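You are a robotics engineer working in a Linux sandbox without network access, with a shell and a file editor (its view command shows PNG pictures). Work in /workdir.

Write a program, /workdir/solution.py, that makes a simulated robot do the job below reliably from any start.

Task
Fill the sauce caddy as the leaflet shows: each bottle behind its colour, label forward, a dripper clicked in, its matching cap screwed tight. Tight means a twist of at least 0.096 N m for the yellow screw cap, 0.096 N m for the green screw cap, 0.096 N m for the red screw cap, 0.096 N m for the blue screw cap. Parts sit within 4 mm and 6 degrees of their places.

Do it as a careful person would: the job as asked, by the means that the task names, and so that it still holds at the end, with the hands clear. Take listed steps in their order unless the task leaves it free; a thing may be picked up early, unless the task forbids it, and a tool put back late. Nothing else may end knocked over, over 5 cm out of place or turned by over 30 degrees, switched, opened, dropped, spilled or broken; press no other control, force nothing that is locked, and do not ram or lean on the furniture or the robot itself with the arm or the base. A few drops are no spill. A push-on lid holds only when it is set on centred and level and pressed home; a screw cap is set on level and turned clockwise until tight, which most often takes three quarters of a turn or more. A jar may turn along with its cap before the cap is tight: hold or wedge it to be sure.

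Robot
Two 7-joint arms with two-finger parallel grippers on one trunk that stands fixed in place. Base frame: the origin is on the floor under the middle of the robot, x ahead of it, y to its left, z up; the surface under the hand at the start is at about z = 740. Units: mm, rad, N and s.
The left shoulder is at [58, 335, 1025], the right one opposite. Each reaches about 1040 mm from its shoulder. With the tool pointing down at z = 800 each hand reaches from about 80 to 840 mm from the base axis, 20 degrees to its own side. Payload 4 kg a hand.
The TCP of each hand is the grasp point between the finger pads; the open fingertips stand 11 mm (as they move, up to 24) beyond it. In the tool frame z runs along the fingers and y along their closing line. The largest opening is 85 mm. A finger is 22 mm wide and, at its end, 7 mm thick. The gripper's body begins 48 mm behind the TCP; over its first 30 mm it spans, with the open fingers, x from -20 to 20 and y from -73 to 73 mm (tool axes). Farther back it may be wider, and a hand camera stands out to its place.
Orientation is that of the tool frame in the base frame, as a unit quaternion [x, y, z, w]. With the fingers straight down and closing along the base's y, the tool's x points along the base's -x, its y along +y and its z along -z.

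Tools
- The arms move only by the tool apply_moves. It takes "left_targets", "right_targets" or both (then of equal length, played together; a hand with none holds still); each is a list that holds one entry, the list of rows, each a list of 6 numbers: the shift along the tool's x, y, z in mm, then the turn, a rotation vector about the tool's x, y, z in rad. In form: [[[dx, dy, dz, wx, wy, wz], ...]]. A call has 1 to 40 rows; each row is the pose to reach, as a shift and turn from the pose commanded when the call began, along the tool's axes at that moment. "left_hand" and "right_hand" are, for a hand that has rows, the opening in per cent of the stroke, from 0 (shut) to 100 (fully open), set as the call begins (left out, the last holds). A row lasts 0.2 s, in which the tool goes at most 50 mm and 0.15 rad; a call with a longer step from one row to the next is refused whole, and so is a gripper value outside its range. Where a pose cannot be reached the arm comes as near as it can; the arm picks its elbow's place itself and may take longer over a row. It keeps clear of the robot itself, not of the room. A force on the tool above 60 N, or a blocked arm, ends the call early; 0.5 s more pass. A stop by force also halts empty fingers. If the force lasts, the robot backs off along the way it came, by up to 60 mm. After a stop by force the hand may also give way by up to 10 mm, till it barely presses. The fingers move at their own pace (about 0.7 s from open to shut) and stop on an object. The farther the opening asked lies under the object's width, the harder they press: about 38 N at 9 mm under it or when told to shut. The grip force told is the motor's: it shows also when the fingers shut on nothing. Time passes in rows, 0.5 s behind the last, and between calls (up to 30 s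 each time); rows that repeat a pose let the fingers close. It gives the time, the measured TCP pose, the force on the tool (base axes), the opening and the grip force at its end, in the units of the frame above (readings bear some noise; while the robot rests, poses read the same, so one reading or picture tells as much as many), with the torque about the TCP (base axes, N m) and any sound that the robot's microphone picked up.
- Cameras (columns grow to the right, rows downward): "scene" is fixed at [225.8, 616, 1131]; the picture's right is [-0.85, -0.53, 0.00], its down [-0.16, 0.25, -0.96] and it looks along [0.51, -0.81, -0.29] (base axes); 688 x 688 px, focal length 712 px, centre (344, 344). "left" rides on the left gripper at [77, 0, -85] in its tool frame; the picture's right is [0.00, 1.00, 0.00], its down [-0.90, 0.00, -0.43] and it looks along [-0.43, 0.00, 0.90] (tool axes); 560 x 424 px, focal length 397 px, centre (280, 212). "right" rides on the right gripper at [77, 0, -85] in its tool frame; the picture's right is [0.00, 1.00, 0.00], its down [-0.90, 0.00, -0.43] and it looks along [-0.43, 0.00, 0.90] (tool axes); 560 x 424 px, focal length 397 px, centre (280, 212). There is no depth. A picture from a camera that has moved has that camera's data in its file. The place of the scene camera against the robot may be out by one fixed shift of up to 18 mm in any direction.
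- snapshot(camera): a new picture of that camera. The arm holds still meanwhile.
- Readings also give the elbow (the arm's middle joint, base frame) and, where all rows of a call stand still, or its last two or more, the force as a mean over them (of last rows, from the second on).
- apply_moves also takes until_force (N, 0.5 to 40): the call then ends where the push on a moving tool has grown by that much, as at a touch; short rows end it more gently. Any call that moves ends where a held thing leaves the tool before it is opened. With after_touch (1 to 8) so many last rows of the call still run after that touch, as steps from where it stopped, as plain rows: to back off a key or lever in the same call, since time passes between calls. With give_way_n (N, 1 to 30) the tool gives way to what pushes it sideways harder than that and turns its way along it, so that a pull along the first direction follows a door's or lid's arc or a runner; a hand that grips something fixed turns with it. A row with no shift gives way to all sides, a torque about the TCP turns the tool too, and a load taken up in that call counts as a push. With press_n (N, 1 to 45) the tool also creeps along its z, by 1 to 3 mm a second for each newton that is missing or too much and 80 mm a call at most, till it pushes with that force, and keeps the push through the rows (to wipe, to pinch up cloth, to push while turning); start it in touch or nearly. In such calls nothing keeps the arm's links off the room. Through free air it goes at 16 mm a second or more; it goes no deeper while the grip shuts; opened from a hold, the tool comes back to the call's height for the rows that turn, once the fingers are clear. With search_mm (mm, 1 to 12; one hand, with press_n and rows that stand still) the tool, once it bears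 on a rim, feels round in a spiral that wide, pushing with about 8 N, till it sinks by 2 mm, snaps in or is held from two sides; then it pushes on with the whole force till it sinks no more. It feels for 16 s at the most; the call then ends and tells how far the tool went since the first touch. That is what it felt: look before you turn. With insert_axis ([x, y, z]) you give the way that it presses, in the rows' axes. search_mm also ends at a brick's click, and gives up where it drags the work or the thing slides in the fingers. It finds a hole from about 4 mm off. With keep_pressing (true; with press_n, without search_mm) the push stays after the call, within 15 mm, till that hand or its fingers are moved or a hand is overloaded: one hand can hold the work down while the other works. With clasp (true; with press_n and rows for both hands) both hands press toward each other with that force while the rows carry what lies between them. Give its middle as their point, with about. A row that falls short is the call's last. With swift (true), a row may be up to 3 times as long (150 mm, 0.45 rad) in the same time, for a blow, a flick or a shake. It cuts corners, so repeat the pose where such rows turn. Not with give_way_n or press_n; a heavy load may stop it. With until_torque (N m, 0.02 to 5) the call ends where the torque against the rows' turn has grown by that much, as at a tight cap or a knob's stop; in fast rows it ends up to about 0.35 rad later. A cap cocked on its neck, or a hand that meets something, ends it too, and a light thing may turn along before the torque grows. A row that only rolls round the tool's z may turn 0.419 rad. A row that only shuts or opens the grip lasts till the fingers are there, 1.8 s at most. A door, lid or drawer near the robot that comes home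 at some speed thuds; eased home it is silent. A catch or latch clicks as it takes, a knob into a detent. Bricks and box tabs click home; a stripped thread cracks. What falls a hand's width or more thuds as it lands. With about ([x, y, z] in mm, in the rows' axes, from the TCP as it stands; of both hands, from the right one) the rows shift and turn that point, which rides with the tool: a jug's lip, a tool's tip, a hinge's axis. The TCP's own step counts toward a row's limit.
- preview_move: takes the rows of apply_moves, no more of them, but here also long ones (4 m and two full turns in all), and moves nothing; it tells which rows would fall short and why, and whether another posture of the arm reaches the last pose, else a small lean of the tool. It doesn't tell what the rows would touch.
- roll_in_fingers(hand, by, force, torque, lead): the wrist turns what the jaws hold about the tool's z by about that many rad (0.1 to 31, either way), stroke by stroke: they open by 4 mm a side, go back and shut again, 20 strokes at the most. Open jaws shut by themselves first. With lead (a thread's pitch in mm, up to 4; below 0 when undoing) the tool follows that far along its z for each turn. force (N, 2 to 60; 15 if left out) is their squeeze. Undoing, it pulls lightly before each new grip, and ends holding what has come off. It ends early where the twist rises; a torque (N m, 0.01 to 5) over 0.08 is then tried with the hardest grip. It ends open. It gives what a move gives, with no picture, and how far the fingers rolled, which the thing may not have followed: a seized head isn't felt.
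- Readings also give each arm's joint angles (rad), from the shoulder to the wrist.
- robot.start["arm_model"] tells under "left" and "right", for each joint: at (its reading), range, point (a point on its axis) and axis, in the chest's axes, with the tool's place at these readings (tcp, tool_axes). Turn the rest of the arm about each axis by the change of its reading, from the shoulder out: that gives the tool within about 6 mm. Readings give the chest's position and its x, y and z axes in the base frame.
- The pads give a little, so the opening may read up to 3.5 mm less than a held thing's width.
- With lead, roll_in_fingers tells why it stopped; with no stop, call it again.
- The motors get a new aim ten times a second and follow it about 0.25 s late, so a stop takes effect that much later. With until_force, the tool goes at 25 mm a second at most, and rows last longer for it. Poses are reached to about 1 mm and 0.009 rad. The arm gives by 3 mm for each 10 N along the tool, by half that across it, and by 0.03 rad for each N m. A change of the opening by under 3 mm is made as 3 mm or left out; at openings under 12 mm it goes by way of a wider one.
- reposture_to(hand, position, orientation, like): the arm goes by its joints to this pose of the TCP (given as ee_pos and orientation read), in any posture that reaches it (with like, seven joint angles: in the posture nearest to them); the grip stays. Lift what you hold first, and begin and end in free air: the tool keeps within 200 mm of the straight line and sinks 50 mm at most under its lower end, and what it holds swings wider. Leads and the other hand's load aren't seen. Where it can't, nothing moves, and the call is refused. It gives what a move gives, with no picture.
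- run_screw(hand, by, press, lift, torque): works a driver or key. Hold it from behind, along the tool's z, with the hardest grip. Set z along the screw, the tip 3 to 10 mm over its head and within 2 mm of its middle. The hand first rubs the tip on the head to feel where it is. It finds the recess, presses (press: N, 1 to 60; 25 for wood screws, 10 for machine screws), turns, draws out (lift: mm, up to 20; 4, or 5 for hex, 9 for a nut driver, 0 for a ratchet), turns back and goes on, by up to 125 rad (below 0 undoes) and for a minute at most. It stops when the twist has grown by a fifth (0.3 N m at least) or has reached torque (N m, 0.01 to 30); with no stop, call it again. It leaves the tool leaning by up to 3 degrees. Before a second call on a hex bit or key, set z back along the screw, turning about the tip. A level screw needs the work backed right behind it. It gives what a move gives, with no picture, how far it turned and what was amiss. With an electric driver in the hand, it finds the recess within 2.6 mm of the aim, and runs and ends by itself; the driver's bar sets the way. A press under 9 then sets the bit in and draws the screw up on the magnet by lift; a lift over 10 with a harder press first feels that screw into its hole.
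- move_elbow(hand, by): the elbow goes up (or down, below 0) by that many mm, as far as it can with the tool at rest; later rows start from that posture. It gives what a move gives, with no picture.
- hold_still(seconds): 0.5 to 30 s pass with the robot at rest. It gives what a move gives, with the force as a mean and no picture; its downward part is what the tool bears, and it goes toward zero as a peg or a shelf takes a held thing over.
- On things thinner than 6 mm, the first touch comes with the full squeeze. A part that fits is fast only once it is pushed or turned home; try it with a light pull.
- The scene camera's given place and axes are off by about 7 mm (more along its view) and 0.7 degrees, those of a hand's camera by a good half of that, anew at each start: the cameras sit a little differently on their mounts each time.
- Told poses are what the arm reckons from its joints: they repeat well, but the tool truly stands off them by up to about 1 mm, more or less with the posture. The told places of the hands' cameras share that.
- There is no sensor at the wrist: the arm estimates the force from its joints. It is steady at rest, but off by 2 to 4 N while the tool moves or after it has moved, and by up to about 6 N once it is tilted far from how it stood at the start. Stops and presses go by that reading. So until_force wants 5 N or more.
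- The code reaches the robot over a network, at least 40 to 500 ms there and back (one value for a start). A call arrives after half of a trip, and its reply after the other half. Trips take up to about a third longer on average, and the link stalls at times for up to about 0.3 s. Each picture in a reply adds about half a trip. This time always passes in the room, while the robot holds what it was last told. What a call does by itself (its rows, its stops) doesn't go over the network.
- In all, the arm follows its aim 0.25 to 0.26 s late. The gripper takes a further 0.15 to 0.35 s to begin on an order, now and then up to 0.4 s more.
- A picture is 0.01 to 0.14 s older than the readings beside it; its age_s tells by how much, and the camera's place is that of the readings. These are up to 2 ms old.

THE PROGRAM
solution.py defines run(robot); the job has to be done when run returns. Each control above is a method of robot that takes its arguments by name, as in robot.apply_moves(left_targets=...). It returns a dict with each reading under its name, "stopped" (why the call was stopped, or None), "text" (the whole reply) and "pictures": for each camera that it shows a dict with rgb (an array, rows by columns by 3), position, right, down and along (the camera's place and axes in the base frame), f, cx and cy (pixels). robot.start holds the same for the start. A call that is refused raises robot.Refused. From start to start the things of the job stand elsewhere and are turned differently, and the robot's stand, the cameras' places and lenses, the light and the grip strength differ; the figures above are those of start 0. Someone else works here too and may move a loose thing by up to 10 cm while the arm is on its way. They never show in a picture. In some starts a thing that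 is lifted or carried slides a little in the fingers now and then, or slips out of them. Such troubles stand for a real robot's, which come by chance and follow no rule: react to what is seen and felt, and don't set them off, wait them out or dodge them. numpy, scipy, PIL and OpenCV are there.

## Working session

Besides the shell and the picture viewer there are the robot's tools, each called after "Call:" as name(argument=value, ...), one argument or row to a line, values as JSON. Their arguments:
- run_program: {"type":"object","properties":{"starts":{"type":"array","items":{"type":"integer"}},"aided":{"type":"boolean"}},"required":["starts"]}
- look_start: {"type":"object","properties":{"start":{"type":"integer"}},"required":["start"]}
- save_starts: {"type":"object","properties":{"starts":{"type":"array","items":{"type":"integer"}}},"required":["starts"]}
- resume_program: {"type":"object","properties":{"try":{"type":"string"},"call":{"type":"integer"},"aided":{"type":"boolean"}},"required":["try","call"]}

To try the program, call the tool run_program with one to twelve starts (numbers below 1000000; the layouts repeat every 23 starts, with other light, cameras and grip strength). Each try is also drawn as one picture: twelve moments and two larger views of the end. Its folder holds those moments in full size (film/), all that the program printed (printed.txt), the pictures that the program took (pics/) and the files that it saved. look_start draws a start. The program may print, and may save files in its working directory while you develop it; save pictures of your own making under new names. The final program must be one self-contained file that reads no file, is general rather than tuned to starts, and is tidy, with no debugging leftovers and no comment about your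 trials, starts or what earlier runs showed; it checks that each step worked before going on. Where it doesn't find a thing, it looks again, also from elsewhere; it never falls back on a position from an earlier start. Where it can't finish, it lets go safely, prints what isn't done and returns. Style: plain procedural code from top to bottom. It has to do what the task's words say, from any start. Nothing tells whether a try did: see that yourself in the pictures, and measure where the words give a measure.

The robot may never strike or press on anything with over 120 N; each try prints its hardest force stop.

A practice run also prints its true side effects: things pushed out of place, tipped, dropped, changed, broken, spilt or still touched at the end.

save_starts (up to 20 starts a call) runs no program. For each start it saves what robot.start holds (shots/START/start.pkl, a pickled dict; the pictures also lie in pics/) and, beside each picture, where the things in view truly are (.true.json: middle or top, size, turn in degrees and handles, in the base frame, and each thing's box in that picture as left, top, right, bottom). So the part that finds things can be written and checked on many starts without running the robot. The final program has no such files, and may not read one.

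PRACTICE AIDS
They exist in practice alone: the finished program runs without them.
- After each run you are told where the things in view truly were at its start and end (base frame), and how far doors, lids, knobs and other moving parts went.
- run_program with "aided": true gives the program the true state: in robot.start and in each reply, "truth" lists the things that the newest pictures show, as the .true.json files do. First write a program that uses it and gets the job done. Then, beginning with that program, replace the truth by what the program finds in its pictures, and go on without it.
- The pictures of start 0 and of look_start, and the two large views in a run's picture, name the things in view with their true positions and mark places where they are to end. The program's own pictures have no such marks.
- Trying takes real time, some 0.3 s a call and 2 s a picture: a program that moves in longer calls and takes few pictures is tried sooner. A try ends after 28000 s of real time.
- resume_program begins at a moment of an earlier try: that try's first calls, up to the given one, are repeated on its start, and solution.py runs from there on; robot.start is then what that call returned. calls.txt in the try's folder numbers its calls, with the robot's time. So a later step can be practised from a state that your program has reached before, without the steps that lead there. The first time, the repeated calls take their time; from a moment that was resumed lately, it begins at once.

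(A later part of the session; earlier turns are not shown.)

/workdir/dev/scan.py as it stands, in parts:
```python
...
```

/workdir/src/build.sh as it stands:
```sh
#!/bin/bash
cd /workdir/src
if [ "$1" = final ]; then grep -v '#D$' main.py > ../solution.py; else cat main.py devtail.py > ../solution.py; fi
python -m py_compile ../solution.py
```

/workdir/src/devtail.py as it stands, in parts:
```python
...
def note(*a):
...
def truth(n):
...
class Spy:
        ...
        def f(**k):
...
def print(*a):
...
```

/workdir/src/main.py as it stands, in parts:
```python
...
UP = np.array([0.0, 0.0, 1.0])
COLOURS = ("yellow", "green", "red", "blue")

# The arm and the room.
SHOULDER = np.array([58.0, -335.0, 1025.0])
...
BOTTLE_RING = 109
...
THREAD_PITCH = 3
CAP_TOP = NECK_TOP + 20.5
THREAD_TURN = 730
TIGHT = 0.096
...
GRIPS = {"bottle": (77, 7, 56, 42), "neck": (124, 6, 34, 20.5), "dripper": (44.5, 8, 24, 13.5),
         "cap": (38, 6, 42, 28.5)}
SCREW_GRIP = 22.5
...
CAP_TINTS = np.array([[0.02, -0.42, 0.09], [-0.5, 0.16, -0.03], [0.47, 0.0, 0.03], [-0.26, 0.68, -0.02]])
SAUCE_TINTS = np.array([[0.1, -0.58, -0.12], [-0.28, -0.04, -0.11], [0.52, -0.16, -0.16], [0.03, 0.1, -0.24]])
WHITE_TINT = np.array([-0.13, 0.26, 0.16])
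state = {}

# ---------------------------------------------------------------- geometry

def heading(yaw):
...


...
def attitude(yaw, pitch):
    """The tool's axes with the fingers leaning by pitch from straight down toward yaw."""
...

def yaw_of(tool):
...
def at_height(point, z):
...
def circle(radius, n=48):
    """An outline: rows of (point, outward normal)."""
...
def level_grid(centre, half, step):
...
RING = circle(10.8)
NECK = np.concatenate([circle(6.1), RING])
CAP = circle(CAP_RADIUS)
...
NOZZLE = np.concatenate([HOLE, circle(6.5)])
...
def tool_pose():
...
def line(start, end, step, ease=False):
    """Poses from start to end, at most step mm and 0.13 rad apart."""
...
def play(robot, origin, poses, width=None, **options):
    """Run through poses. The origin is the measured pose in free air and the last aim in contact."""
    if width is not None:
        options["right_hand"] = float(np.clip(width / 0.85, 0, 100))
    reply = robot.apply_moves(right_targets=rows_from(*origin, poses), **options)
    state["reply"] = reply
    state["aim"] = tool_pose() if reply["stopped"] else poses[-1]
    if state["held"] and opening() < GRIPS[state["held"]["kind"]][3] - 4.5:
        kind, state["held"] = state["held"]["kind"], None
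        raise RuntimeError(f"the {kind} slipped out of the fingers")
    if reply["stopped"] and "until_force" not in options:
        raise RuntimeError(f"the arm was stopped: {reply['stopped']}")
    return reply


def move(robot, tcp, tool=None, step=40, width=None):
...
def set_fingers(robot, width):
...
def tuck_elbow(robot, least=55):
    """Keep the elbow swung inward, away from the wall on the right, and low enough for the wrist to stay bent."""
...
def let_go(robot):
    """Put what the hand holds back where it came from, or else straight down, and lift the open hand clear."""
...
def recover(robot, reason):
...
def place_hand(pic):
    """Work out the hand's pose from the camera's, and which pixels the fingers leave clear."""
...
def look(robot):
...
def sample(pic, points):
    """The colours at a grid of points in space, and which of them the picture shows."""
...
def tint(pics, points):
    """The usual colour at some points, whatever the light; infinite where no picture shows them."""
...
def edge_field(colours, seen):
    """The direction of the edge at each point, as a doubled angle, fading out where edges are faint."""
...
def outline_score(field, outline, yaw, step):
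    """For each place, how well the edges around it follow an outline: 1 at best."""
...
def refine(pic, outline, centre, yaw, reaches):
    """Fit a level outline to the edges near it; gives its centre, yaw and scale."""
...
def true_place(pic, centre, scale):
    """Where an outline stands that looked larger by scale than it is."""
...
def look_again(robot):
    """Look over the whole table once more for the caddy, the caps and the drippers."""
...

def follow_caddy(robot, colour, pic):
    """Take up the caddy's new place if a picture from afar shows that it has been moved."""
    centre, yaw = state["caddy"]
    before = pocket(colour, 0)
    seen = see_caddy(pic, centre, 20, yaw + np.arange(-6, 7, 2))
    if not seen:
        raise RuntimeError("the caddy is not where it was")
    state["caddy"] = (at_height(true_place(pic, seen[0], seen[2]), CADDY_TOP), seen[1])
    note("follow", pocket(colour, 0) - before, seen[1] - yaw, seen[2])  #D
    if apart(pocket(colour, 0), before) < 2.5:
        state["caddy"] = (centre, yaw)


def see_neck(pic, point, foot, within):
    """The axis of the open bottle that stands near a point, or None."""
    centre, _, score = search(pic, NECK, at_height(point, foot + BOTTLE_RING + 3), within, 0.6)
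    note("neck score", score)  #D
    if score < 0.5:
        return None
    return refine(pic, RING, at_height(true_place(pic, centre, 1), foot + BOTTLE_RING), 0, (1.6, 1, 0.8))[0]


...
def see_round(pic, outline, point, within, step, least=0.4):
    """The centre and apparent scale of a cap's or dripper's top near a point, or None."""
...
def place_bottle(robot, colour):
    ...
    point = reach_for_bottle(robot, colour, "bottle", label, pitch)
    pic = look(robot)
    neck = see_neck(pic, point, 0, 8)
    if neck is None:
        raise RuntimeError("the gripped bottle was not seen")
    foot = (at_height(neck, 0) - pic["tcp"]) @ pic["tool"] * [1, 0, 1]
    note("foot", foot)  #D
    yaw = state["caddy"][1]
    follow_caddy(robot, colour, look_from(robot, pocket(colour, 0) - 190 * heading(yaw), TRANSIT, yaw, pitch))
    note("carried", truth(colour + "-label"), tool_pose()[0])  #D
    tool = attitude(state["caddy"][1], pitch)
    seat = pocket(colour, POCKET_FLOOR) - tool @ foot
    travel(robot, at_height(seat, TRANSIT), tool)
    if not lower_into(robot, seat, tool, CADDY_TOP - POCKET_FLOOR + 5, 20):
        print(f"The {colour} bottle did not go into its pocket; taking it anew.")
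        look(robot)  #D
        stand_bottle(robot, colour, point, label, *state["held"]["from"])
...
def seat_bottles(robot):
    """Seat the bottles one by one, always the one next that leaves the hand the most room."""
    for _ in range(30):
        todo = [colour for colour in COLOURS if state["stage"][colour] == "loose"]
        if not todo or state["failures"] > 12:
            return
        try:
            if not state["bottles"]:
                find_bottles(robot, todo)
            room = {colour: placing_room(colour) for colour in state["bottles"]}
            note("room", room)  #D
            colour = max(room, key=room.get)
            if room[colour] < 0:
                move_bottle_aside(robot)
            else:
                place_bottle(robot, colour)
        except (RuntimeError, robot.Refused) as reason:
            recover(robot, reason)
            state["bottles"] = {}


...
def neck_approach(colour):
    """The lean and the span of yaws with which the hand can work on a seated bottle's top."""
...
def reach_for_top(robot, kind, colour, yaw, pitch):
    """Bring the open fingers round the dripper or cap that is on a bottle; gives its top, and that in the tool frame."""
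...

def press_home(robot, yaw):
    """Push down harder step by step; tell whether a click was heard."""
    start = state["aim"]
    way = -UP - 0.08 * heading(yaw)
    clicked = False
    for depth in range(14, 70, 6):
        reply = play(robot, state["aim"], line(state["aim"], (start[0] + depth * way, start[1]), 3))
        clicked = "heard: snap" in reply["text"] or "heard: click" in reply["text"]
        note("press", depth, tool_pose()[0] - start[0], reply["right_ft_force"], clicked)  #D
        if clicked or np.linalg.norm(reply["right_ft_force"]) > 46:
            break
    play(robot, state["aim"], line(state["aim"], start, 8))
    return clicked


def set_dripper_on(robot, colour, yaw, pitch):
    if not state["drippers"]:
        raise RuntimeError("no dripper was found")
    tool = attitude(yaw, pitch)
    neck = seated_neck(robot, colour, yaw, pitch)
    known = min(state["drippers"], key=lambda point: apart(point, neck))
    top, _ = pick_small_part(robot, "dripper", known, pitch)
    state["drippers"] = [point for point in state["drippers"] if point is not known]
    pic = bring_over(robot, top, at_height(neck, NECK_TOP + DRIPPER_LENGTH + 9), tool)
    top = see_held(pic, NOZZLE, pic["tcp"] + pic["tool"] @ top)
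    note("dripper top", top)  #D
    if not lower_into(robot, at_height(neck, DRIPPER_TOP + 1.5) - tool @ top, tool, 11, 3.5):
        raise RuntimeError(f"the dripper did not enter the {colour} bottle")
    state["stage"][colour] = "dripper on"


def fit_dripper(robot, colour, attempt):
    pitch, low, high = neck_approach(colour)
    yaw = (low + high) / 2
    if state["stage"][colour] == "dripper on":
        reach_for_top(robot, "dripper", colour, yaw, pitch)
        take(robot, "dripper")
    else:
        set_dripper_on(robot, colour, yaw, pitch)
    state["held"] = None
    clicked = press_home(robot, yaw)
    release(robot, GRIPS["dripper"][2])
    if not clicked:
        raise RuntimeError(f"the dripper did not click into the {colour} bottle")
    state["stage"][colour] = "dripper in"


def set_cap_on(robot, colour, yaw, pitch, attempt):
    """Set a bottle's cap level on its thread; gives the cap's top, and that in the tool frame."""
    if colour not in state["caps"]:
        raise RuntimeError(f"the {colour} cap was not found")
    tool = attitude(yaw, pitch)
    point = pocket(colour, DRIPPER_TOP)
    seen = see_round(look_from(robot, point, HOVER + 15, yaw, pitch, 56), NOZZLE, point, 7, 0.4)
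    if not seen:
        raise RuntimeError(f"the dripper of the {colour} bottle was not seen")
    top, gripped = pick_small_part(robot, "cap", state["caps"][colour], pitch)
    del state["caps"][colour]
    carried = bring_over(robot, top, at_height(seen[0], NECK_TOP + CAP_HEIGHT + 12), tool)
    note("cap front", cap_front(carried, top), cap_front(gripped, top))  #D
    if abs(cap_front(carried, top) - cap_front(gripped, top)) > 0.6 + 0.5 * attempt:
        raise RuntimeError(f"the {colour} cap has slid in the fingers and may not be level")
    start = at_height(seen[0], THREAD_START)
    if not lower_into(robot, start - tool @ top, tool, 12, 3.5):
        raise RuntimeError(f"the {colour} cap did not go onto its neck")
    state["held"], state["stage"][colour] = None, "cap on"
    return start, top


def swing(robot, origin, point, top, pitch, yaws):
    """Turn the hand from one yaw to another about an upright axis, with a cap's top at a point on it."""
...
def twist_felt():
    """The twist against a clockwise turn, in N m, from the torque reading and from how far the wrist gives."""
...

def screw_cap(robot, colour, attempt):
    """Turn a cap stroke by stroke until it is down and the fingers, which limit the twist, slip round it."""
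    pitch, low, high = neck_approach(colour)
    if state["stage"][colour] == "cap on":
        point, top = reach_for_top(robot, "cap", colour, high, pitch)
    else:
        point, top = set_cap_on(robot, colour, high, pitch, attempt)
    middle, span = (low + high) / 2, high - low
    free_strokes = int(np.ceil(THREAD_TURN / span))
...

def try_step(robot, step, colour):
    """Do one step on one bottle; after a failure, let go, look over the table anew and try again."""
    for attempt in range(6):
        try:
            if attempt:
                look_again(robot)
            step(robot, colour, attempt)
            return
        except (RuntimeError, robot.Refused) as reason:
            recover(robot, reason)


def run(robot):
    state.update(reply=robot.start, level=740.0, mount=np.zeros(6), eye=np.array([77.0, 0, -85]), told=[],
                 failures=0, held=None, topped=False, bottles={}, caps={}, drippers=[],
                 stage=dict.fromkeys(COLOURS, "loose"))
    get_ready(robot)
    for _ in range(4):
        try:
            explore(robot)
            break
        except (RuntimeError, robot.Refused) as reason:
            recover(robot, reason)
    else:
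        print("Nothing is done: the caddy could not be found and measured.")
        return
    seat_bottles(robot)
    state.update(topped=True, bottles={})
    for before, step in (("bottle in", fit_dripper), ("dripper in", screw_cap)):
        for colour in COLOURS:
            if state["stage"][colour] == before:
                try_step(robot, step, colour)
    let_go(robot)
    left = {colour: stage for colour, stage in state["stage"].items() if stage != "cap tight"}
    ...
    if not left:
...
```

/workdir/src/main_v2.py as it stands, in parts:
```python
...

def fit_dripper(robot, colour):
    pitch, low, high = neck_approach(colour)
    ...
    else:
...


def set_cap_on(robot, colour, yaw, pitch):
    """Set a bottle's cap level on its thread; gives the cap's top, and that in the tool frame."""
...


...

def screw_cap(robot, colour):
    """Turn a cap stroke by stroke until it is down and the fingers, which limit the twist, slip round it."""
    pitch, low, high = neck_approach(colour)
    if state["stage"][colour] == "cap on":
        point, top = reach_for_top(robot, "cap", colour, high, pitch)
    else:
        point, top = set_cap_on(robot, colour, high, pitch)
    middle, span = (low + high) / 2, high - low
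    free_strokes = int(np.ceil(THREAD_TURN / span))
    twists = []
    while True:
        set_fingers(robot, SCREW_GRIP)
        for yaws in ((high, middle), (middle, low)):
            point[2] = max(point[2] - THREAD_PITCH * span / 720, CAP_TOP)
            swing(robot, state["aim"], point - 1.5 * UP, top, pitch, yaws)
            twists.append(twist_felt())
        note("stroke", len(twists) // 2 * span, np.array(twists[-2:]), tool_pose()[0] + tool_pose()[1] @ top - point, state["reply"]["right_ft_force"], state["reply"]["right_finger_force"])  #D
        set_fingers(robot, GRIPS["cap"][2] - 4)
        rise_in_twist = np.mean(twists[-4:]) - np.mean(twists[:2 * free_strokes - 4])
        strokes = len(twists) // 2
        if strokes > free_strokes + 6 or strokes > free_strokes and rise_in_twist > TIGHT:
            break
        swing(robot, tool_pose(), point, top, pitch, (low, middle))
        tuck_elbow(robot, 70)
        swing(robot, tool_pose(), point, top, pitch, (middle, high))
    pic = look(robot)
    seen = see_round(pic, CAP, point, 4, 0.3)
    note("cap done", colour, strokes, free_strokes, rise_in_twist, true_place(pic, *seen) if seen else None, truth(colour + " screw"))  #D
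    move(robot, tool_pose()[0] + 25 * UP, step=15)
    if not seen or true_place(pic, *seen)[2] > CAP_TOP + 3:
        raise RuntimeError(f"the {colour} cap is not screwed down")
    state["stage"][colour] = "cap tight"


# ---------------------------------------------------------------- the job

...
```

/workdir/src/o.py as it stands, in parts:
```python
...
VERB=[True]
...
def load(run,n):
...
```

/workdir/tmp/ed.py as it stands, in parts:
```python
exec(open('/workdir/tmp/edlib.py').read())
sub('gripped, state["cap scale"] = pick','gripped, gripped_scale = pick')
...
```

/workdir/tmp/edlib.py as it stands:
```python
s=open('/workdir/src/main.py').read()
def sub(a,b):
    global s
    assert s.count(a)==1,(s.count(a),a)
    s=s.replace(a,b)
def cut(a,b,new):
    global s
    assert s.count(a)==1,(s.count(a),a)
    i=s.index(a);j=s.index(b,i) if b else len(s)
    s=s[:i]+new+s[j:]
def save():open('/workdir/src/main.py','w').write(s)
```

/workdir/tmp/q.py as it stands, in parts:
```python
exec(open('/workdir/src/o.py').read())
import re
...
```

View /workdir/tmp/a.png

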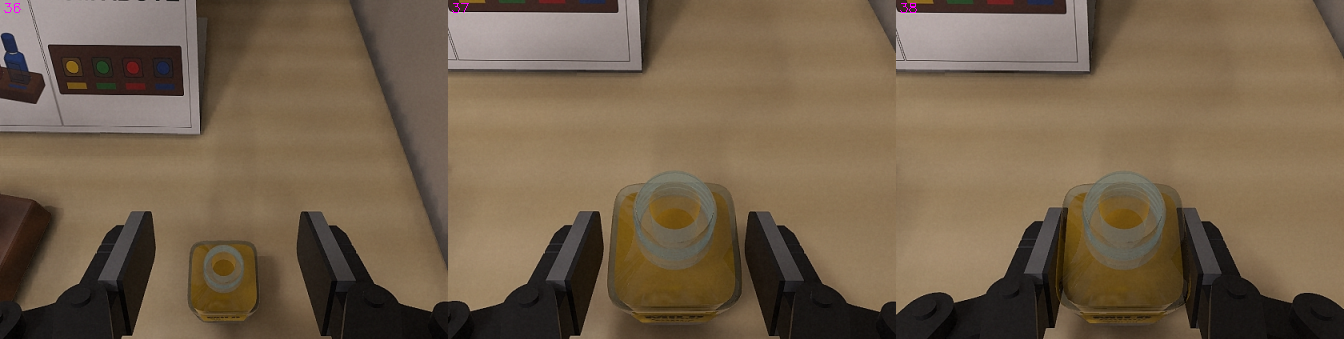

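```bash
cd /workdir; cp src/main.py src/main_v3.py; python - <<'E'
exec(open('/workdir/tmp/edlib.py').read())
sub('''    state["aim"] = tool_pose() if reply["stopped"] else poses[-1]
''','''    state["aim"] = tool_pose() if reply["stopped"] else poses[-1]
    state["clicked"] |= "heard: snap" in reply["text"] or "heard: click" in reply["text"]
''')
sub('''    if score < 0.5:
        return None
    return refine(pic, RING, at_height(true_place(pic, centre, 1), foot + BOTTLE_RING), 0, (1.6, 1, 0.8))[0]''','''    if score < 0.42:
        return None
    return refine(pic, RING, at_height(centre, foot + BOTTLE_RING), 0, (1.6, 1, 0.8))[0]''')
cut('def press_home(','def set_dripper_on','''def press_home(robot, yaw):
    """Push down harder step by step until a click is heard, then ease off."""
    start = state["aim"]
    way = -UP - 0.08 * heading(yaw)
    for depth in range(14, 70, 6):
        reply = play(robot, state["aim"], line(state["aim"], (start[0] + depth * way, start[1]), 3))
        note("press", depth, tool_pose()[0] - start[0], reply["right_ft_force"], state["clicked"])  #D
        if state["clicked"] or np.linalg.norm(reply["right_ft_force"]) > 46:
            break
    play(robot, state["aim"], line(state["aim"], start, 8))


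''')
sub('''    note("dripper top", top)  #D
''','''    note("dripper top", top)  #D
    state["clicked"] = False
''')
sub('''    clicked = press_home(robot, yaw)
''','''    press_home(robot, yaw)
''')
sub('    if not clicked:\n','    if not state["clicked"]:\n')
sub('def fit_dripper(robot, colour, attempt):','def fit_dripper(robot, colour):')
sub('def set_cap_on(robot, colour, yaw, pitch, attempt):','def set_cap_on(robot, colour, yaw, pitch):')
sub('> 0.6 + 0.5 * attempt:','> 0.6 + 0.2 * state["failures"]:')
sub('''    state["held"], state["stage"][colour] = None, "cap on"
''','''    state["held"], state["twists"], state["stage"][colour] = None, [], "cap on"
''')
cut('def screw_cap(','# ------','''def screw_cap(robot, colour):
    """Turn a cap stroke by stroke until it is down and the fingers, which limit the twist, slip round it."""
    pitch, low, high = neck_approach(colour)
    if state["stage"][colour] == "cap on":
        point, top = reach_for_top(robot, "cap", colour, high, pitch)
    else:
        point, top = set_cap_on(robot, colour, high, pitch)
    middle, span = (low + high) / 2, high - low
    free_strokes = int(np.ceil(THREAD_TURN / span))
    twists = state["twists"]
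    for _ in range(free_strokes + 7):
        set_fingers(robot, SCREW_GRIP)
        for yaws in ((high, middle), (middle, low)):
            point[2] = max(point[2] - THREAD_PITCH * span / 720, CAP_TOP)
            swing(robot, state["aim"], point - 1.5 * UP, top, pitch, yaws)
            twists.append(twist_felt())
        note("stroke", len(twists) // 2 * span, np.array(twists[-2:]), tool_pose()[0] + tool_pose()[1] @ top - point, state["reply"]["right_ft_force"], state["reply"]["right_finger_force"])  #D
        set_fingers(robot, GRIPS["cap"][2] - 4)
        twist = np.mean(twists[-4:]) - np.mean(twists[:2 * free_strokes - 4])
        tight = len(twists) > 2 * free_strokes and twist > TIGHT
        if tight:
            break
        swing(robot, tool_pose(), point, top, pitch, (low, middle))
        tuck_elbow(robot, 70)
        swing(robot, tool_pose(), point, top, pitch, (middle, high))
    pic = look(robot)
    seen = see_round(pic, CAP, point, 4, 0.3)
    note("cap done", colour, len(twists) // 2, free_strokes, twist, true_place(pic, *seen) if seen else None, truth(colour + " screw"))  #D
    move(robot, tool_pose()[0] + 25 * UP, step=15)
    if not tight or not seen or true_place(pic, *seen)[2] > CAP_TOP + 3:
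        raise RuntimeError(f"the {colour} cap is not screwed down tight")
    state["stage"][colour] = "cap tight"


''')
cut('def try_step(','def run(','''def try_step(robot, step, colour):
    """Do one step on one bottle; after a failure, let go, look over the table anew and try again."""
    state["failures"] = 0
    while state["failures"] < TRIES:
        try:
            if state["failures"]:
                look_again(robot)
            step(robot, colour)
            return
        except (RuntimeError, robot.Refused) as reason:
            recover(robot, reason)


''')
sub('''    for _ in range(30):
        todo = [colour for colour in COLOURS if state["stage"][colour] == "loose"]
        if not todo or state["failures"] > 12:
''','''    for _ in range(40):
        todo = [colour for colour in COLOURS if state["stage"][colour] == "loose"]
        if not todo or state["failures"] >= 2 * TRIES:
''')
sub('COLOURS = ("yellow", "green", "red", "blue")\n','COLOURS = ("yellow", "green", "red", "blue")\nTRIES = 8\n')
sub('failures=0, held=None, topped=False, bottles={}, caps={}, drippers=[],\n                 stage','failures=0, held=None, topped=False, clicked=False, bottles={}, caps={}, drippers=[],\n                 stage')
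save()
E
cat > src/resume.py <<'E'
# usage: resume.py RUN PIC tailfile -> solution.py that restores the state saved with picture PIC; prints the call number
import sys,pickle,base64
d=pickle.load(open('/workdir/runs/%s/p%03d.pkl'%(sys.argv[1],int(sys.argv[2])),'rb'))
s=open('/workdir/src/main.py').read()+open('/workdir/src/devtail.py').read()
s+='\nimport base64\ndef restore(robot):\n    state.update(pickle.loads(base64.b64decode(%r)));state.update(reply=robot.start,clicked=False,failures=0);state["aim"]=tool_pose();return Spy(robot)\n'%base64.b64encode(pickle.dumps(d['state']))
s+=open(sys.argv[3]).read()
open('/workdir/solution.py','w').write(s);print('call',d['call'],d['state']['stage'],d['state']['held'])
E
grep -nE "pick|seated|cap done" runs/019_start0/notes.txt | tail -22 | cut -c1-90; sed -n '322,326p' runs/019_start0/calls.txt
```

```text
43:91/22 seated green [ 0.44 -0.42  0.  ]
58:121/28 seated blue [0.29 0.04 0.  ]
73:157/34 seated yellow [ 0.3  -0.18  0.  ]
88:187/40 seated red [0.26 0.53 0.  ]
90:192/41 seated yellow [0.16 0.36 0.  ]
91:192/41 pick dripper [642  30  32] 20 9.952
108:227/46 seated green [ 0.54 -0.37  0.  ]
109:227/46 pick dripper [655 -16  32] 20 9.994
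125:259/51 seated red [0.56 0.21 0.  ]
126:259/51 pick dripper [669 -62  32] 15 9.963
141:290/56 seated blue [ 0.68 -0.49  0.  ]
142:290/56 pick dripper [ 683 -108   32] 15 9.979
157:323/61 pick cap [573  40  34] 25 9.995
184:457/66 cap done yellow 16 15 0.169 [816.67 136.88 147.96] (((816.000 138.000 869.000) 
186:465/67 pick cap [ 565 -133   34] 15 9.996
210:581/72 cap done green 13 12 0.165 [814.06  69.21 147.57] (((814.000 70.000 869.000) 45
212:589/73 pick cap [566 121  34] 30 9.987
235:696/78 cap done red 12 11 0.231 [811.29   1.25 147.85] (((811.000 2.000 869.000) 38.00
237:706/79 pick cap [695 125  34] 25 9.998
260:812/84 cap done blue 12 11 0.250 [808.51 -66.74 147.98] (((808.000 -66.000 869.000) 19
322 402.9 s apply_moves
323 403.0 s snapshot
324 404.2 s apply_moves
325 405.6 s apply_moves
326 406.9 s apply_moves
```

```bash
cd /workdir; cat > tmp/t1.py <<'E'
_pick = pick_small_part
TILTS = [4, -4, 7, -7]
def pick_small_part(robot, kind, known, pitch):
    t = TILTS.pop(0) if TILTS else 0
    top, pic = _pick(robot, kind, known, pitch + t)
    yaw = yaw_of(pic['tool'])
    bottom = top - (30 * UP) @ attitude(yaw, pitch + t)
    note('TILT', t)
    return bottom + (30 * UP) @ attitude(yaw, pitch), pic
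cap_front = lambda pic, top: 0
TRIES = 2
def run(robot):
    robot = restore(robot)
    for colour in COLOURS:
        try_step(robot, screw_cap, colour)
    let_go(robot); look_again(robot)
    print(state['stage'])
E
python src/resume.py 019_start0 61 tmp/t1.py
```

```text
call 323 {'yellow': 'dripper in', 'green': 'dripper in', 'red': 'dripper in', 'blue': 'dripper in'} None
```

Call:
resume_program(
  try="019_start0",
  call=323,
  aided=true,
)

```text
start 0: the program ran to its end; ended at 1177 s after 543 calls; force stops 0; side effects: none; picture: runs/020_start0/film.png
truly, at the start (base frame, mm): sauce caddy middle [804.0, 36.0, 758.0], turned -92.0 degrees; yellow-label bottle middle [731.0, -277.0, 798.0], turned -76.0 degrees; green-label bottle middle [642.0, -189.0, 798.0], turned -106.0 degrees; red-label bottle middle [758.0, -201.0, 798.0], turned -66.0 degrees; blue-label bottle middle [663.0, -316.0, 798.0], turned -108.0 degrees; white dripper middle [640.0, 30.0, 760.0], turned 17.0 degrees; yellow screw cap middle [572.0, 40.0, 757.0], turned 6.0 degrees; white dripper middle [654.0, -16.0, 760.0], turned 17.0 degrees; green screw cap middle [564.0, -133.0, 757.0], turned 11.0 degrees; white dripper middle [668.0, -62.0, 760.0], turned 17.0 degrees; red screw cap middle [565.0, 122.0, 757.0], turned 18.0 degrees; white dripper middle [682.0, -108.0, 760.0], turned 17.0 degrees; blue screw cap middle [694.0, 126.0, 757.0], turned -4.0 degrees; dripper stand middle [661.0, -39.0, 748.0], turned -73.0 degrees
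truly, at the end (base frame, mm): sauce caddy middle [804.0, 36.0, 758.0], turned -92.0 degrees; yellow-label bottle middle [816.0, 138.0, 808.0], turned -95.0 degrees; green-label bottle middle [814.0, 70.0, 808.0], turned -95.0 degrees; red-label bottle middle [811.0, 2.0, 808.0], turned -95.0 degrees; blue-label bottle middle [808.0, -66.0, 808.0], turned -95.0 degrees; white dripper middle [816.0, 138.0, 870.0], turned 19.0 degrees; yellow screw cap middle [816.0, 138.0, 869.0], turned 30.0 degrees; white dripper middle [814.0, 70.0, 870.0], turned 15.0 degrees; green screw cap middle [814.0, 70.0, 869.0], turned 46.0 degrees; white dripper middle [811.0, 2.0, 870.0], turned 16.0 degrees; red screw cap middle [811.0, 2.0, 869.0], turned -38.0 degrees; blue screw cap middle [808.0, -66.0, 869.0], turned -50.0 degrees; dripper stand middle [661.0, -39.0, 748.0], turned -73.0 degrees
{'yellow': 'cap tight', 'green': 'cap tight', 'red': 'cap tight', 'blue': 'cap tight'}
```

```bash
cd /workdir; grep -E "TILT|carried|into|cap done|stroke|EXTRA" runs/020_start0/notes.txt | cut -c1-150 | awk '/TILT -4/{skip=1} /TILT 7/{skip=0} {if (!skip || $2!="stroke") print}' | awk 'NR>3 && NR<18 && $2=="stroke"{next} {print}'; grep -E "stroke" runs/019_start0/notes.txt | tail -12 | cut -c1-120
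```

```text
17/3 TILT 4
25/4 carried [-1.37 -0.02  6.19] ((yellow screw cap (816.000 139.000 895.000) 4)) [814.57 133.14 177.02]
28/4 into cap True [ 0.27 -0.6   8.04] [815.1  133.   165.19] (0.600 0.800 1.600)
31/4 into cap True [-0.15  0.26  1.14] [814.4  133.5  158.29] (0.700 -1.100 2.100)
125/4 stroke 728.000 [-0.03  0.23] [-0.53  0.02 -0.37] (-1.500 0.400 0.800) 18.700
132/4 stroke 780.000 [0.17 0.03] [ 0.78 -0.08  0.13] (0.300 1.500 4.500) 18.400
139/4 stroke 832.000 [ 0.23 -0.01] [ 0.6  -0.09  0.65] (-0.200 1.700 3.500) 18.500
141/5 cap done yellow 16 15 0.189 [816.92 136.86 147.78] (((816.000 138.000 869.000) 30.000 0))
164/9 TILT -4
173/10 carried [ 3.87 -0.02  8.42] ((green screw cap (813.000 68.000 895.000) 4)) [809.87  60.79 176.02]
176/10 into cap True [0.33 0.17 7.82] [810.1   61.3  163.49] (0.700 1.200 -4.100)
179/10 into cap True [ 0.81 -0.58 10.12] [810.3   60.2  165.79] (0.000 -0.400 2.100)
182/10 into cap True [ 0.5  -0.53 10.22] [810.9   60.7  165.89] (-0.500 1.100 3.200)
185/10 into cap True [ 0.28 -0.06  9.92] [809.4   61.5  165.59] (0.400 -0.100 1.800)
188/10 into cap True [ 0.21 -0.46 10.22] [810.2   59.8  165.89] (0.500 1.300 1.300)
191/10 into cap True [-0.15 -0.41  9.92] [810.1   61.6  165.59] (0.100 2.900 0.800)
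194/10 into cap True [ 0.27 -0.37 10.02] [809.    60.4  165.69] (0.000 2.600 2.800)
197/10 into cap True [ 0.53 -0.46 10.02] [811.4   60.2  165.69] (-0.400 0.200 0.400)
200/10 into cap True [0.45 0.71 0.42] [809.7   63.   156.09] (0.700 -0.400 0.400)
289/11 cap done green 13 12 0.191 [814.24  69.1  147.21] (((814.000 70.000 869.000) 46.000 0))
312/15 TILT 7
320/16 carried [-2.42 -0.01  3.85] ((red screw cap (813.000 3.000 895.000) 7)) [812.55  -1.18 177.11]
323/16 into cap True [0.08 0.19 2.12] [812.    -0.1  158.59] (0.600 1.000 1.600)
326/16 stroke 70.000 [-0.11 -0.1 ] [-0.02 -0.08  2.21] (-2.500 3.700 5.100) 19.500
333/16 stroke 140.000 [-0.21  0.04] [-0.44 -0.26  0.29] (0.100 0.400 2.000) 22.200
340/16 stroke 210.000 [-0.09 -0.03] [-0.52  0.51  0.27] (-4.300 2.200 4.400) 18.600
347/16 stroke 280.000 [-0.37 -0.11] [-0.36 -0.15  0.25] (-2.800 3.000 2.300) 18.600
354/16 stroke 350.000 [-0.08 -0.17] [-0.56 -0.53 -0.37] (-0.500 3.500 0.700) 18.600
361/16 stroke 420.000 [-0.15 -0.05] [-0.36  0.52  0.22] (-2.000 1.100 2.100) 17.900
368/16 stroke 490.000 [-0.13 -0.07] [-0.64 -0.56 -0.5 ] (-3.300 2.800 2.900) 18.600
375/16 stroke 560.000 [-0.14 -0.04] [-1.03  0.52  0.79] (-3.600 1.400 1.600) 18.600
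382/16 stroke 630.000 [-0.19 -0.09] [-0.65 -0.17  0.17] (-2.800 2.100 1.300) 19.000
389/16 stroke 700.000 [-0.08 -0.06] [-0.47 -0.16 -0.39] (-1.900 4.000 2.800) 19.300
396/16 stroke 770.000 [ 0.05 -0.08] [-0.46  0.24 -0.28] (-2.400 4.800 1.700) 19.100
403/16 stroke 840.000 [0.06 0.28] [-0.25  0.35 -0.28] (-5.700 1.600 2.000) 20.400
405/17 cap done red 12 11 0.193 [811.44   1.19 147.61] (((811.000 2.000 869.000) -38.000 0))
428/21 TILT -7
436/22 carried [4.62 0.09 8.96] ((blue screw cap (807.000 -67.000 895.000) 7)) [803.12 -74.59 175.51]
439/22 into cap True [0.55 0.19 1.63] [803.5  -75.   157.19] (-1.600 2.500 1.500)
442/22 stroke 70.000 [-0.09 -0.05] [0.65 0.31 1.71] (-0.300 1.600 2.700) 19.700
449/22 stroke 140.000 [-0.21  0.  ] [-0.63  0.7   1.37] (-1.700 0.500 4.100) 20.200
456/22 stroke 210.000 [-0.    0.06] [-0.35  0.62  0.09] (-3.000 0.800 2.900) 22.300
463/22 stroke 280.000 [-0.16 -0.04] [-0.85  0.51  0.48] (-1.400 1.600 3.800) 23.000
470/22 stroke 350.000 [-0.12 -0.03] [-0.57  0.56  0.16] (-2.300 0.800 1.400) 22.200
477/22 stroke 420.000 [-0.02 -0.05] [-0.56  0.67  0.46] (-3.600 2.200 3.400) 22.300
484/22 stroke 490.000 [-0.02 -0.1 ] [-0.46  0.1   0.72] (-1.300 2.600 1.800) 22.000
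491/22 stroke 560.000 [0.09 0.02] [-0.84  0.64  0.6 ] (-2.900 1.900 2.600) 22.100
498/22 stroke 630.000 [-0.   -0.03] [-0.37  0.76  0.59] (-2.300 1.300 1.500) 21.800
505/22 stroke 700.000 [-0.16  0.  ] [-0.14  0.51 -0.14] (-2.800 1.900 1.300) 22.200
512/22 stroke 770.000 [-0.16 -0.03] [-1.16  0.79 -0.16] (-2.600 2.900 3.000) 22.400
519/22 stroke 840.000 [0.28 0.35] [-0.53  0.63  0.11] (-1.800 3.300 1.500) 21.100
521/23 cap done blue 12 11 0.155 [808.36 -66.63 148.41] (((808.000 -66.000 869.000) -50.000 0))
733/83 stroke 70.000 [-0.19 -0.02] [ 0.33 -0.05  0.64] (-2.800 1.800 3.600) 19.700
740/83 stroke 140.000 [0.01 0.08] [-0.3   0.51  0.16] (-1.500 0.800 2.600) 19.300
747/83 stroke 210.000 [-0.06  0.08] [-0.59  0.2   0.06] (-2.900 -0.400 3.100) 19.300
754/83 stroke 280.000 [0.06 0.14] [-0.79 -0.48  0.05] (-3.300 2.200 2.300) 22.100
761/83 stroke 350.000 [-0.08 -0.05] [-0.62  0.47  0.01] (-2.900 2.400 1.900) 22.300
768/83 stroke 420.000 [-0.16  0.06] [-0.1   0.49  0.9 ] (-5.400 0.700 4.100) 22.300
775/83 stroke 490.000 [-0.19  0.02] [-1.    0.27 -0.4 ] (-3.700 0.700 5.200) 22.000
782/83 stroke 560.000 [-0.04  0.02] [-0.69  0.67  0.1 ] (-1.700 1.400 3.100) 21.700
789/83 stroke 630.000 [-0.03  0.02] [-0.3   0.28 -0.14] (-1.500 0.000 0.800) 22.200
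796/83 stroke 700.000 [-0.15 -0.05] [-0.13 -0.12 -0.53] (-2.900 2.100 1.500) 22.200
803/83 stroke 770.000 [0.16 0.25] [ 0.02  0.28 -0.07] (-3.700 0.500 2.100) 21.100
810/83 stroke 840.000 [0.15 0.36] [-0.32  0.34  0.27] (-4.100 2.600 2.100) 18.200
```

```bash
cd /workdir; python - <<'E'
exec(open('/workdir/tmp/edlib.py').read())
sub('for _ in range(free_strokes + 7):','for _ in range(free_strokes + 8):')
sub('tight = len(twists) > 2 * free_strokes and twist > TIGHT','tight = len(twists) >= 2 * free_strokes + 4 and twist > TIGHT')
save()
E
cat > tmp/t2.py <<'E'
_press, _felt = press_home, twist_felt
N = {'p': 0, 't': 0}
def press_home(robot, yaw):
    N['p'] += 1
    if N['p'] != 1: _press(robot, yaw)
def twist_felt():
    N['t'] += 1
    if N['t'] in (1, 9, 50): raise RuntimeError('TEST')
    return _felt()
def run(robot):
    robot = restore(robot)
    try_step(robot, fit_dripper, 'blue')
    for colour in ('yellow', 'blue'):
        try_step(robot, screw_cap, colour)
    let_go(robot); look_again(robot)
    print(state['stage'])
E
python src/resume.py 019_start0 56 tmp/t2.py
```

```text
call 290 {'yellow': 'dripper in', 'green': 'dripper in', 'red': 'dripper in', 'blue': 'bottle in'} None
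```

Call:
resume_program(
  try="019_start0",
  call=290,
  aided=true,
)

```text
start 0: the program ran to its end; ended at 992 s after 461 calls; force stops 0; side effects: none; picture: runs/021_start0/film.png
truly, at the start (base frame, mm): sauce caddy middle [804.0, 36.0, 758.0], turned -92.0 degrees; yellow-label bottle middle [731.0, -277.0, 798.0], turned -76.0 degrees; green-label bottle middle [642.0, -189.0, 798.0], turned -106.0 degrees; red-label bottle middle [758.0, -201.0, 798.0], turned -66.0 degrees; blue-label bottle middle [663.0, -316.0, 798.0], turned -108.0 degrees; white dripper middle [640.0, 30.0, 760.0], turned 17.0 degrees; yellow screw cap middle [572.0, 40.0, 757.0], turned 6.0 degrees; white dripper middle [654.0, -16.0, 760.0], turned 17.0 degrees; green screw cap middle [564.0, -133.0, 757.0], turned 11.0 degrees; white dripper middle [668.0, -62.0, 760.0], turned 17.0 degrees; red screw cap middle [565.0, 122.0, 757.0], turned 18.0 degrees; white dripper middle [682.0, -108.0, 760.0], turned 17.0 degrees; blue screw cap middle [694.0, 126.0, 757.0], turned -4.0 degrees; dripper stand middle [661.0, -39.0, 748.0], turned -73.0 degrees
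truly, at the end (base frame, mm): sauce caddy middle [804.0, 36.0, 758.0], turned -92.0 degrees; yellow-label bottle middle [816.0, 138.0, 808.0], turned -95.0 degrees; green-label bottle middle [814.0, 69.0, 808.0], turned -92.0 degrees; red-label bottle middle [811.0, 1.0, 808.0], turned -92.0 degrees; blue-label bottle middle [808.0, -66.0, 808.0], turned -95.0 degrees; white dripper middle [816.0, 138.0, 870.0], turned 19.0 degrees; yellow screw cap middle [816.0, 138.0, 869.0], turned 30.0 degrees; white dripper middle [814.0, 69.0, 870.0], turned 17.0 degrees; green screw cap middle [564.0, -133.0, 757.0], turned 11.0 degrees; white dripper middle [811.0, 1.0, 870.0], turned 19.0 degrees; red screw cap middle [565.0, 122.0, 757.0], turned 18.0 degrees; blue screw cap middle [808.0, -66.0, 869.0], turned 20.0 degrees; dripper stand middle [661.0, -39.0, 748.0], turned -73.0 degrees
Trying again: the dripper did not click into the blue bottle
Trying again: TEST
Trying again: TEST
Trying again: TEST
{'yellow': 'cap tight', 'green': 'dripper in', 'red': 'dripper in', 'blue': 'cap tight'}
```

```bash
cd /workdir; grep -E "PRINT|press|round|into|cap done|stroke|EXTRA|small|settle" runs/021_start0/notes.txt | cut -c1-130 | awk '$2=="stroke"{n++; if (n%3) next} {print}' | grep -v settle | head -70
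```

```text
9/1 round 72 [ 682.77 -108.35   32.  ] 0.853 1.006
14/2 round 72 [ 682.44 -108.4    32.  ] 0.877 1.037
16/3 round 72 [ 682.37 -108.16   32.  ] 0.529 1.040
23/4 round 72 [809.93 -67.47 158.9 ] 0.502 1.041
26/4 into dripper True [-0.43 -0.28 -0.22] [801.3  -69.8  156.29] (-0.500 1.500 2.900)
28/4 PRINT Trying again: the dripper did not click into the blue bottle
48/10 small blue:[696 125  34] red:[566 121  34] yellow:[573  40  34] green:[ 566 -133   34] ()
53/11 round 72 [809.81 -67.06 142.  ] 0.867 1.020
59/11 press 14 [-0.04 -0.45  0.19] (-0.200 2.400 16.300) False
60/11 EXTRA heard: snap
60/11 press 20 [-0.04 -0.45 -0.91] (-1.100 0.500 22.400) True
69/12 round 72 [817.14 136.43 142.  ] 0.859 1.023
75/13 round 48 [572.74  39.86  34.  ] 0.928 1.012
80/14 round 48 [572.53  39.44  34.  ] 0.898 1.008
82/15 round 48 [572.75  39.32  34.  ] 0.580 1.005
93/16 into cap True [-0.82  0.32  0.72] [813.3  132.9  157.19] (0.900 0.000 1.000)
95/16 PRINT Trying again: TEST
119/22 small blue:[695 125  34] red:[566 121  34] green:[ 565 -132   34] ()
125/23 round 48 [817.21 137.11 149.5 ] 0.919 1.030
146/23 stroke 156.000 [-0.1  -0.12] [-0.13 -0.05  0.53] (-2.000 2.000 2.800) 19.000
153/23 PRINT Trying again: TEST
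177/29 small blue:[696 125  34] red:[566 121  34] green:[ 565 -132   34] ()
183/30 round 48 [817.58 136.46 149.5 ] 0.903 1.020
204/30 stroke 312.000 [-0.02  0.07] [-1.09  0.22  0.74] (0.100 0.200 4.500) 18.600
225/30 stroke 468.000 [ 0.04 -0.04] [-0.29  0.33  1.04] (-2.900 3.300 2.100) 19.000
246/30 stroke 624.000 [-0.26 -0.11] [-0.9   0.37  0.73] (-0.200 1.200 2.000) 20.900
267/30 stroke 780.000 [0.17 0.05] [ 0.51 -0.09  0.53] (-0.800 3.000 1.800) 18.600
283/31 round 48 [816.74 136.86 146.7 ] 0.828 1.016
283/31 cap done yellow 17 15 0.197 [816.47 136.85 148.45] (((816.000 138.000 869.000) 30.000 0))
291/32 round 72 [809.85 -67.46 142.  ] 0.900 1.024
297/33 round 48 [695.47 124.43  34.  ] 0.944 1.004
302/34 round 48 [694.95 124.44  34.  ] 0.961 1.002
304/35 round 48 [695.11 124.25  34.  ] 0.586 1.002
316/36 into cap True [ 1.05 -0.35  8.29] [807.6  -71.9  164.89] (1.000 0.400 0.300)
319/36 into cap True [-0.27  0.11  0.59] [806.   -71.8  157.19] (1.000 2.100 0.900)
322/36 stroke 70.000 [-0.14  0.06] [-0.37  0.55  0.69] (-1.900 -1.000 3.800) 20.500
343/36 stroke 280.000 [-0.03 -0.04] [-0.99 -0.23 -0.29] (-3.100 1.400 2.800) 22.000
363/36 PRINT Trying again: TEST
384/42 small red:[566 121  34] green:[ 565 -132   34] ()
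389/43 round 48 [809.47 -67.22 149.5 ] 0.910 1.011
396/43 stroke 490.000 [-0.08  0.04] [-0.08 -0.32 -0.21] (-4.000 -0.200 2.800) 20.600
417/43 stroke 700.000 [-0.03  0.39] [-0.14  0.08 -0.56] (-3.900 -0.600 1.900) 20.500
438/43 stroke 910.000 [0.1  0.37] [ 0.26 -0.33  0.49] (-0.900 -0.300 2.000) 19.200
440/44 round 48 [808.54 -66.58 147.12] 0.841 1.011
440/44 cap done blue 13 11 0.268 [808.48 -66.56 148.31] (((808.000 -66.000 869.000) 20.000 0))
461/50 small red:[566 121  34] green:[ 565 -133   34] ()
461/50 PRINT yellow:cap tight green:dripper in red:dripper in blue:cap tight
```

```bash
cd /workdir; python - <<'E'
exec(open('/workdir/tmp/edlib.py').read())
sub('true_place(pic, *seen)[2] > CAP_TOP + 3:','true_place(pic, *seen)[2] > CAP_TOP + 3.5:')
save()
E
src/build.sh final; python - <<'E'
import ast,re
s=open('/workdir/solution.py').read();t=ast.parse(s)
names=[n.id for n in ast.walk(t) if isinstance(n,ast.Name) and isinstance(n.ctx,ast.Load)]
for n in t.body:
    for k in ([n.name] if isinstance(n,ast.FunctionDef) else [x.id for x in n.targets] if isinstance(n,ast.Assign) else []):
        if k not in names:print('unused',k)
    if isinstance(n,ast.FunctionDef):
        used={m.id for m in ast.walk(n) if isinstance(m,ast.Name) and isinstance(m.ctx,ast.Load)}
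        st={m.id for m in ast.walk(n) if isinstance(m,ast.Name) and isinstance(m.ctx,ast.Store)}|{a.arg for a in n.args.args}
        if st-used-{'_'}:print(n.name,'unused locals',st-used-{'_'})
import builtins
defined={n.name for n in ast.walk(t) if isinstance(n,ast.FunctionDef)}|{m.id for m in ast.walk(t) if isinstance(m,ast.Name) and isinstance(m.ctx,ast.Store)}|{a.arg for a in ast.walk(t) if isinstance(a,ast.arg)}|set(dir(builtins))
print('undefined',set(names)-defined)
for i,l in enumerate(s.split('\n')):
    if len(l)>120:print(i+1,len(l),l)
print(len(s.split('\n')))
E
sed -n 1,62p solution.py
```

```text
follow_caddy unused locals {'robot'}
unused run
undefined {'least_squares', 'cv2', 'np', 'linear_sum_assignment', 'Rotation', 'ndimage'}
945 121     """Bring the open fingers round the dripper or cap that is on a bottle; gives its top, and that in the tool frame."""
1107
"""Fill the sauce caddy: bottles into their pockets, drippers clicked in, caps screwed tight.

The right hand does the work. It leans forward to reach the caddy, with its camera on top and
looking down at what it grips. Positions are in mm along the base axes, with z counted from the
table top. Angles are in degrees. A check that fails raises RuntimeError, and the step is tried again.
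"""
import cv2
import numpy as np
from scipy import ndimage
from scipy.optimize import least_squares, linear_sum_assignment
from scipy.spatial.transform import Rotation

UP = np.array([0.0, 0.0, 1.0])
COLOURS = ("yellow", "green", "red", "blue")
TRIES = 8

# The arm and the room.
SHOULDER = np.array([58.0, -335.0, 1025.0])
WRIST_LENGTH = 309.5
WRIST_SPAN = (270, 722)
WRIST_LIMIT_Y = -365
TUCKED = [1.1, 1.1, 1.45, 1.75, -1.6, 0.9, 0.8]
PITCHES = (42, 45, 48, 51, 54, 57)
TRANSIT = 215
HOVER = 170

# The parts.
CADDY_TOP = 36
POCKET_FLOOR = 10
POCKET_SIDES = (102, 34, -34, -102)
BOTTLE_SHOULDER = 80
BOTTLE_RING = 109
BOTTLE_TOP = 116
NECK_TOP = POCKET_FLOOR + BOTTLE_TOP
DRIPPER_IN_STAND = 32
DRIPPER_LENGTH = 24
DRIPPER_TOP = NECK_TOP + 16
CAP_HEIGHT = 34
CAP_RADIUS = 14.25
THREAD_START = NECK_TOP + 26
THREAD_PITCH = 3
CAP_TOP = NECK_TOP + 20.5
THREAD_TURN = 730
TIGHT = 0.096

# Grips: the TCP's height, how far it stays behind the part's axis, the opening and the part's width.
GRIPS = {"bottle": (77, 7, 56, 42), "neck": (124, 6, 34, 20.5), "dripper": (44.5, 8, 24, 13.5),
         "cap": (38, 6, 42, 28.5)}
SCREW_GRIP = 22.5

# The spacing and number of the places to try, along a spiral, while a part bears on the rim of its seat.
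NUDGES = {"bottle": (0.8, 6), "neck": (0.8, 6), "dripper": (0.9, 12), "cap": (0.45, 25)}

# Colours as (red against green, blue against both, lightness), relative to the table's wood.
TAG_TINTS = np.array([[0.02, -0.85, 0.05], [-0.7, 0.07, -0.08], [0.85, -0.22, -0.1], [-0.42, 0.97, -0.1]])
CAP_TINTS = np.array([[0.02, -0.42, 0.09], [-0.5, 0.16, -0.03], [0.47, 0.0, 0.03], [-0.26, 0.68, -0.02]])
SAUCE_TINTS = np.array([[0.1, -0.58, -0.12], [-0.28, -0.04, -0.11], [0.52, -0.16, -0.16], [0.03, 0.1, -0.24]])
WHITE_TINT = np.array([-0.13, 0.26, 0.16])

state = {}
```

```bash
cd /workdir; python - <<'E'
exec(open('/workdir/tmp/edlib.py').read())
sub('def follow_caddy(robot, colour, pic):','def follow_caddy(colour, pic):')
sub('follow_caddy(robot, colour, look_from','follow_caddy(colour, look_from')
sub('is on a bottle; gives its top, and that in the tool frame."""','is on a bottle; gives its top, also in the tool frame."""')
save()
E
cat > dev/margins.py <<'E'
import sys
exec(open('/workdir/src/o.py').read())
VERB[0]=False
from collections import defaultdict
D=defaultdict(list)
def scoremap(pics,outline,z):
    grid = level_grid(np.array([690, -80, z]), (190, 380), 1)
    total, count = 0, 0
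    for pic in pics:
        colours, seen = sample(pic, grid)
        weight = ndimage.minimum_filter(seen, 15)
        total = total + weight * outline_score(edge_field(colours, seen), outline, 0, 1)
        count = count + weight
    return grid,total/(count+0.4)
for r in sorted(glob.glob('runs/01[679]_start*')):
    run=r.split('/')[1]
    st=load(run,9)['state']; pics=[load(run,n) for n in range(6)]
    T={}
    for p in pics:
        for t in p['truth']:T[(t['name'],round(t['centre'][1]/20))]=t
    state.update(st)
    for p in pics:place_hand(p)
    for kind,outline,z in (('cap',CAP,34),('dripper',NOZZLE,32),('bottle',NECK,113)):
        grid,sc=scoremap(pics,outline,z);mask=np.ones(sc.shape,bool)
        for t in T.values():
            if t['name'].endswith(kind):
                d=np.linalg.norm(grid[...,:2]-t['centre'][:2],axis=2);near=d<7;mask&=d>16
                i=np.unravel_index((sc*near).argmax(),sc.shape);p=grid[i];D[kind+' score'].append((sc[i],run))
                if kind=='dripper':D['white'].append((-np.linalg.norm(tint(pics,p+circle(4.2)[:,0])-WHITE_TINT),run));continue
                c=COLOURS.index(re.split('[- ]',t['name'])[0]) if (re:=__import__('re')) else 0
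                v,tt=(tint(pics,p+circle(9)[:,0]),CAP_TINTS) if kind=='cap' else (tint(pics,at_height(p,88)+circle(15.5)[:,0]),SAUCE_TINTS)
                m=np.linalg.norm(tt-v,axis=1);D[kind+' miss'].append((-m[c],run+COLOURS[c][0]));D[kind+' lead'].append((min(np.delete(m,c).min(),np.linalg.norm(v))-m[c],run+COLOURS[c][0]))
        D[kind+' false'].append((-sc[mask].max(),run))
for k,v in D.items():
    v.sort();print(k,len(v),'median %.2f'%v[len(v)//2][0],' '.join('%.2f(%s)'%(a,b[9:]) for a,b in v[:5]))
E
python dev/margins.py
```

```text
cap score 112 median 0.78 0.64(20) 0.65(24) 0.66(22) 0.71(20) 0.72(9)
cap miss 112 median -0.14 -0.32(17r) -0.31(8y) -0.31(4r) -0.29(18y) -0.28(10r)
cap lead 112 median 0.48 0.23(24y) 0.36(24r) 0.40(21y) 0.40(17y) 0.41(10y)
cap false 28 median -0.36 -0.49(13) -0.44(12) -0.41(20) -0.40(11) -0.39(7)
dripper score 112 median 0.80 0.72(22) 0.74(18) 0.74(6) 0.75(38) 0.75(11)
white 112 median -0.03 -0.07(24) -0.06(24) -0.06(32) -0.06(13) -0.05(24)
dripper false 28 median -0.30 -0.39(8) -0.33(25) -0.32(38) -0.31(5) -0.31(17)
bottle score 112 median 0.57 0.44(14) 0.47(4) 0.48(12) 0.49(6) 0.49(6)
bottle miss 112 median -0.06 -0.24(6b) -0.24(6b) -0.22(11b) -0.22(25b) -0.19(24y)
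bottle lead 112 median 0.30 0.04(11b) 0.04(6b) 0.04(6b) 0.05(25b) 0.08(20b)
bottle false 28 median -0.41 -0.45(24) -0.45(38) -0.45(22) -0.44(4) -0.44(5)
```

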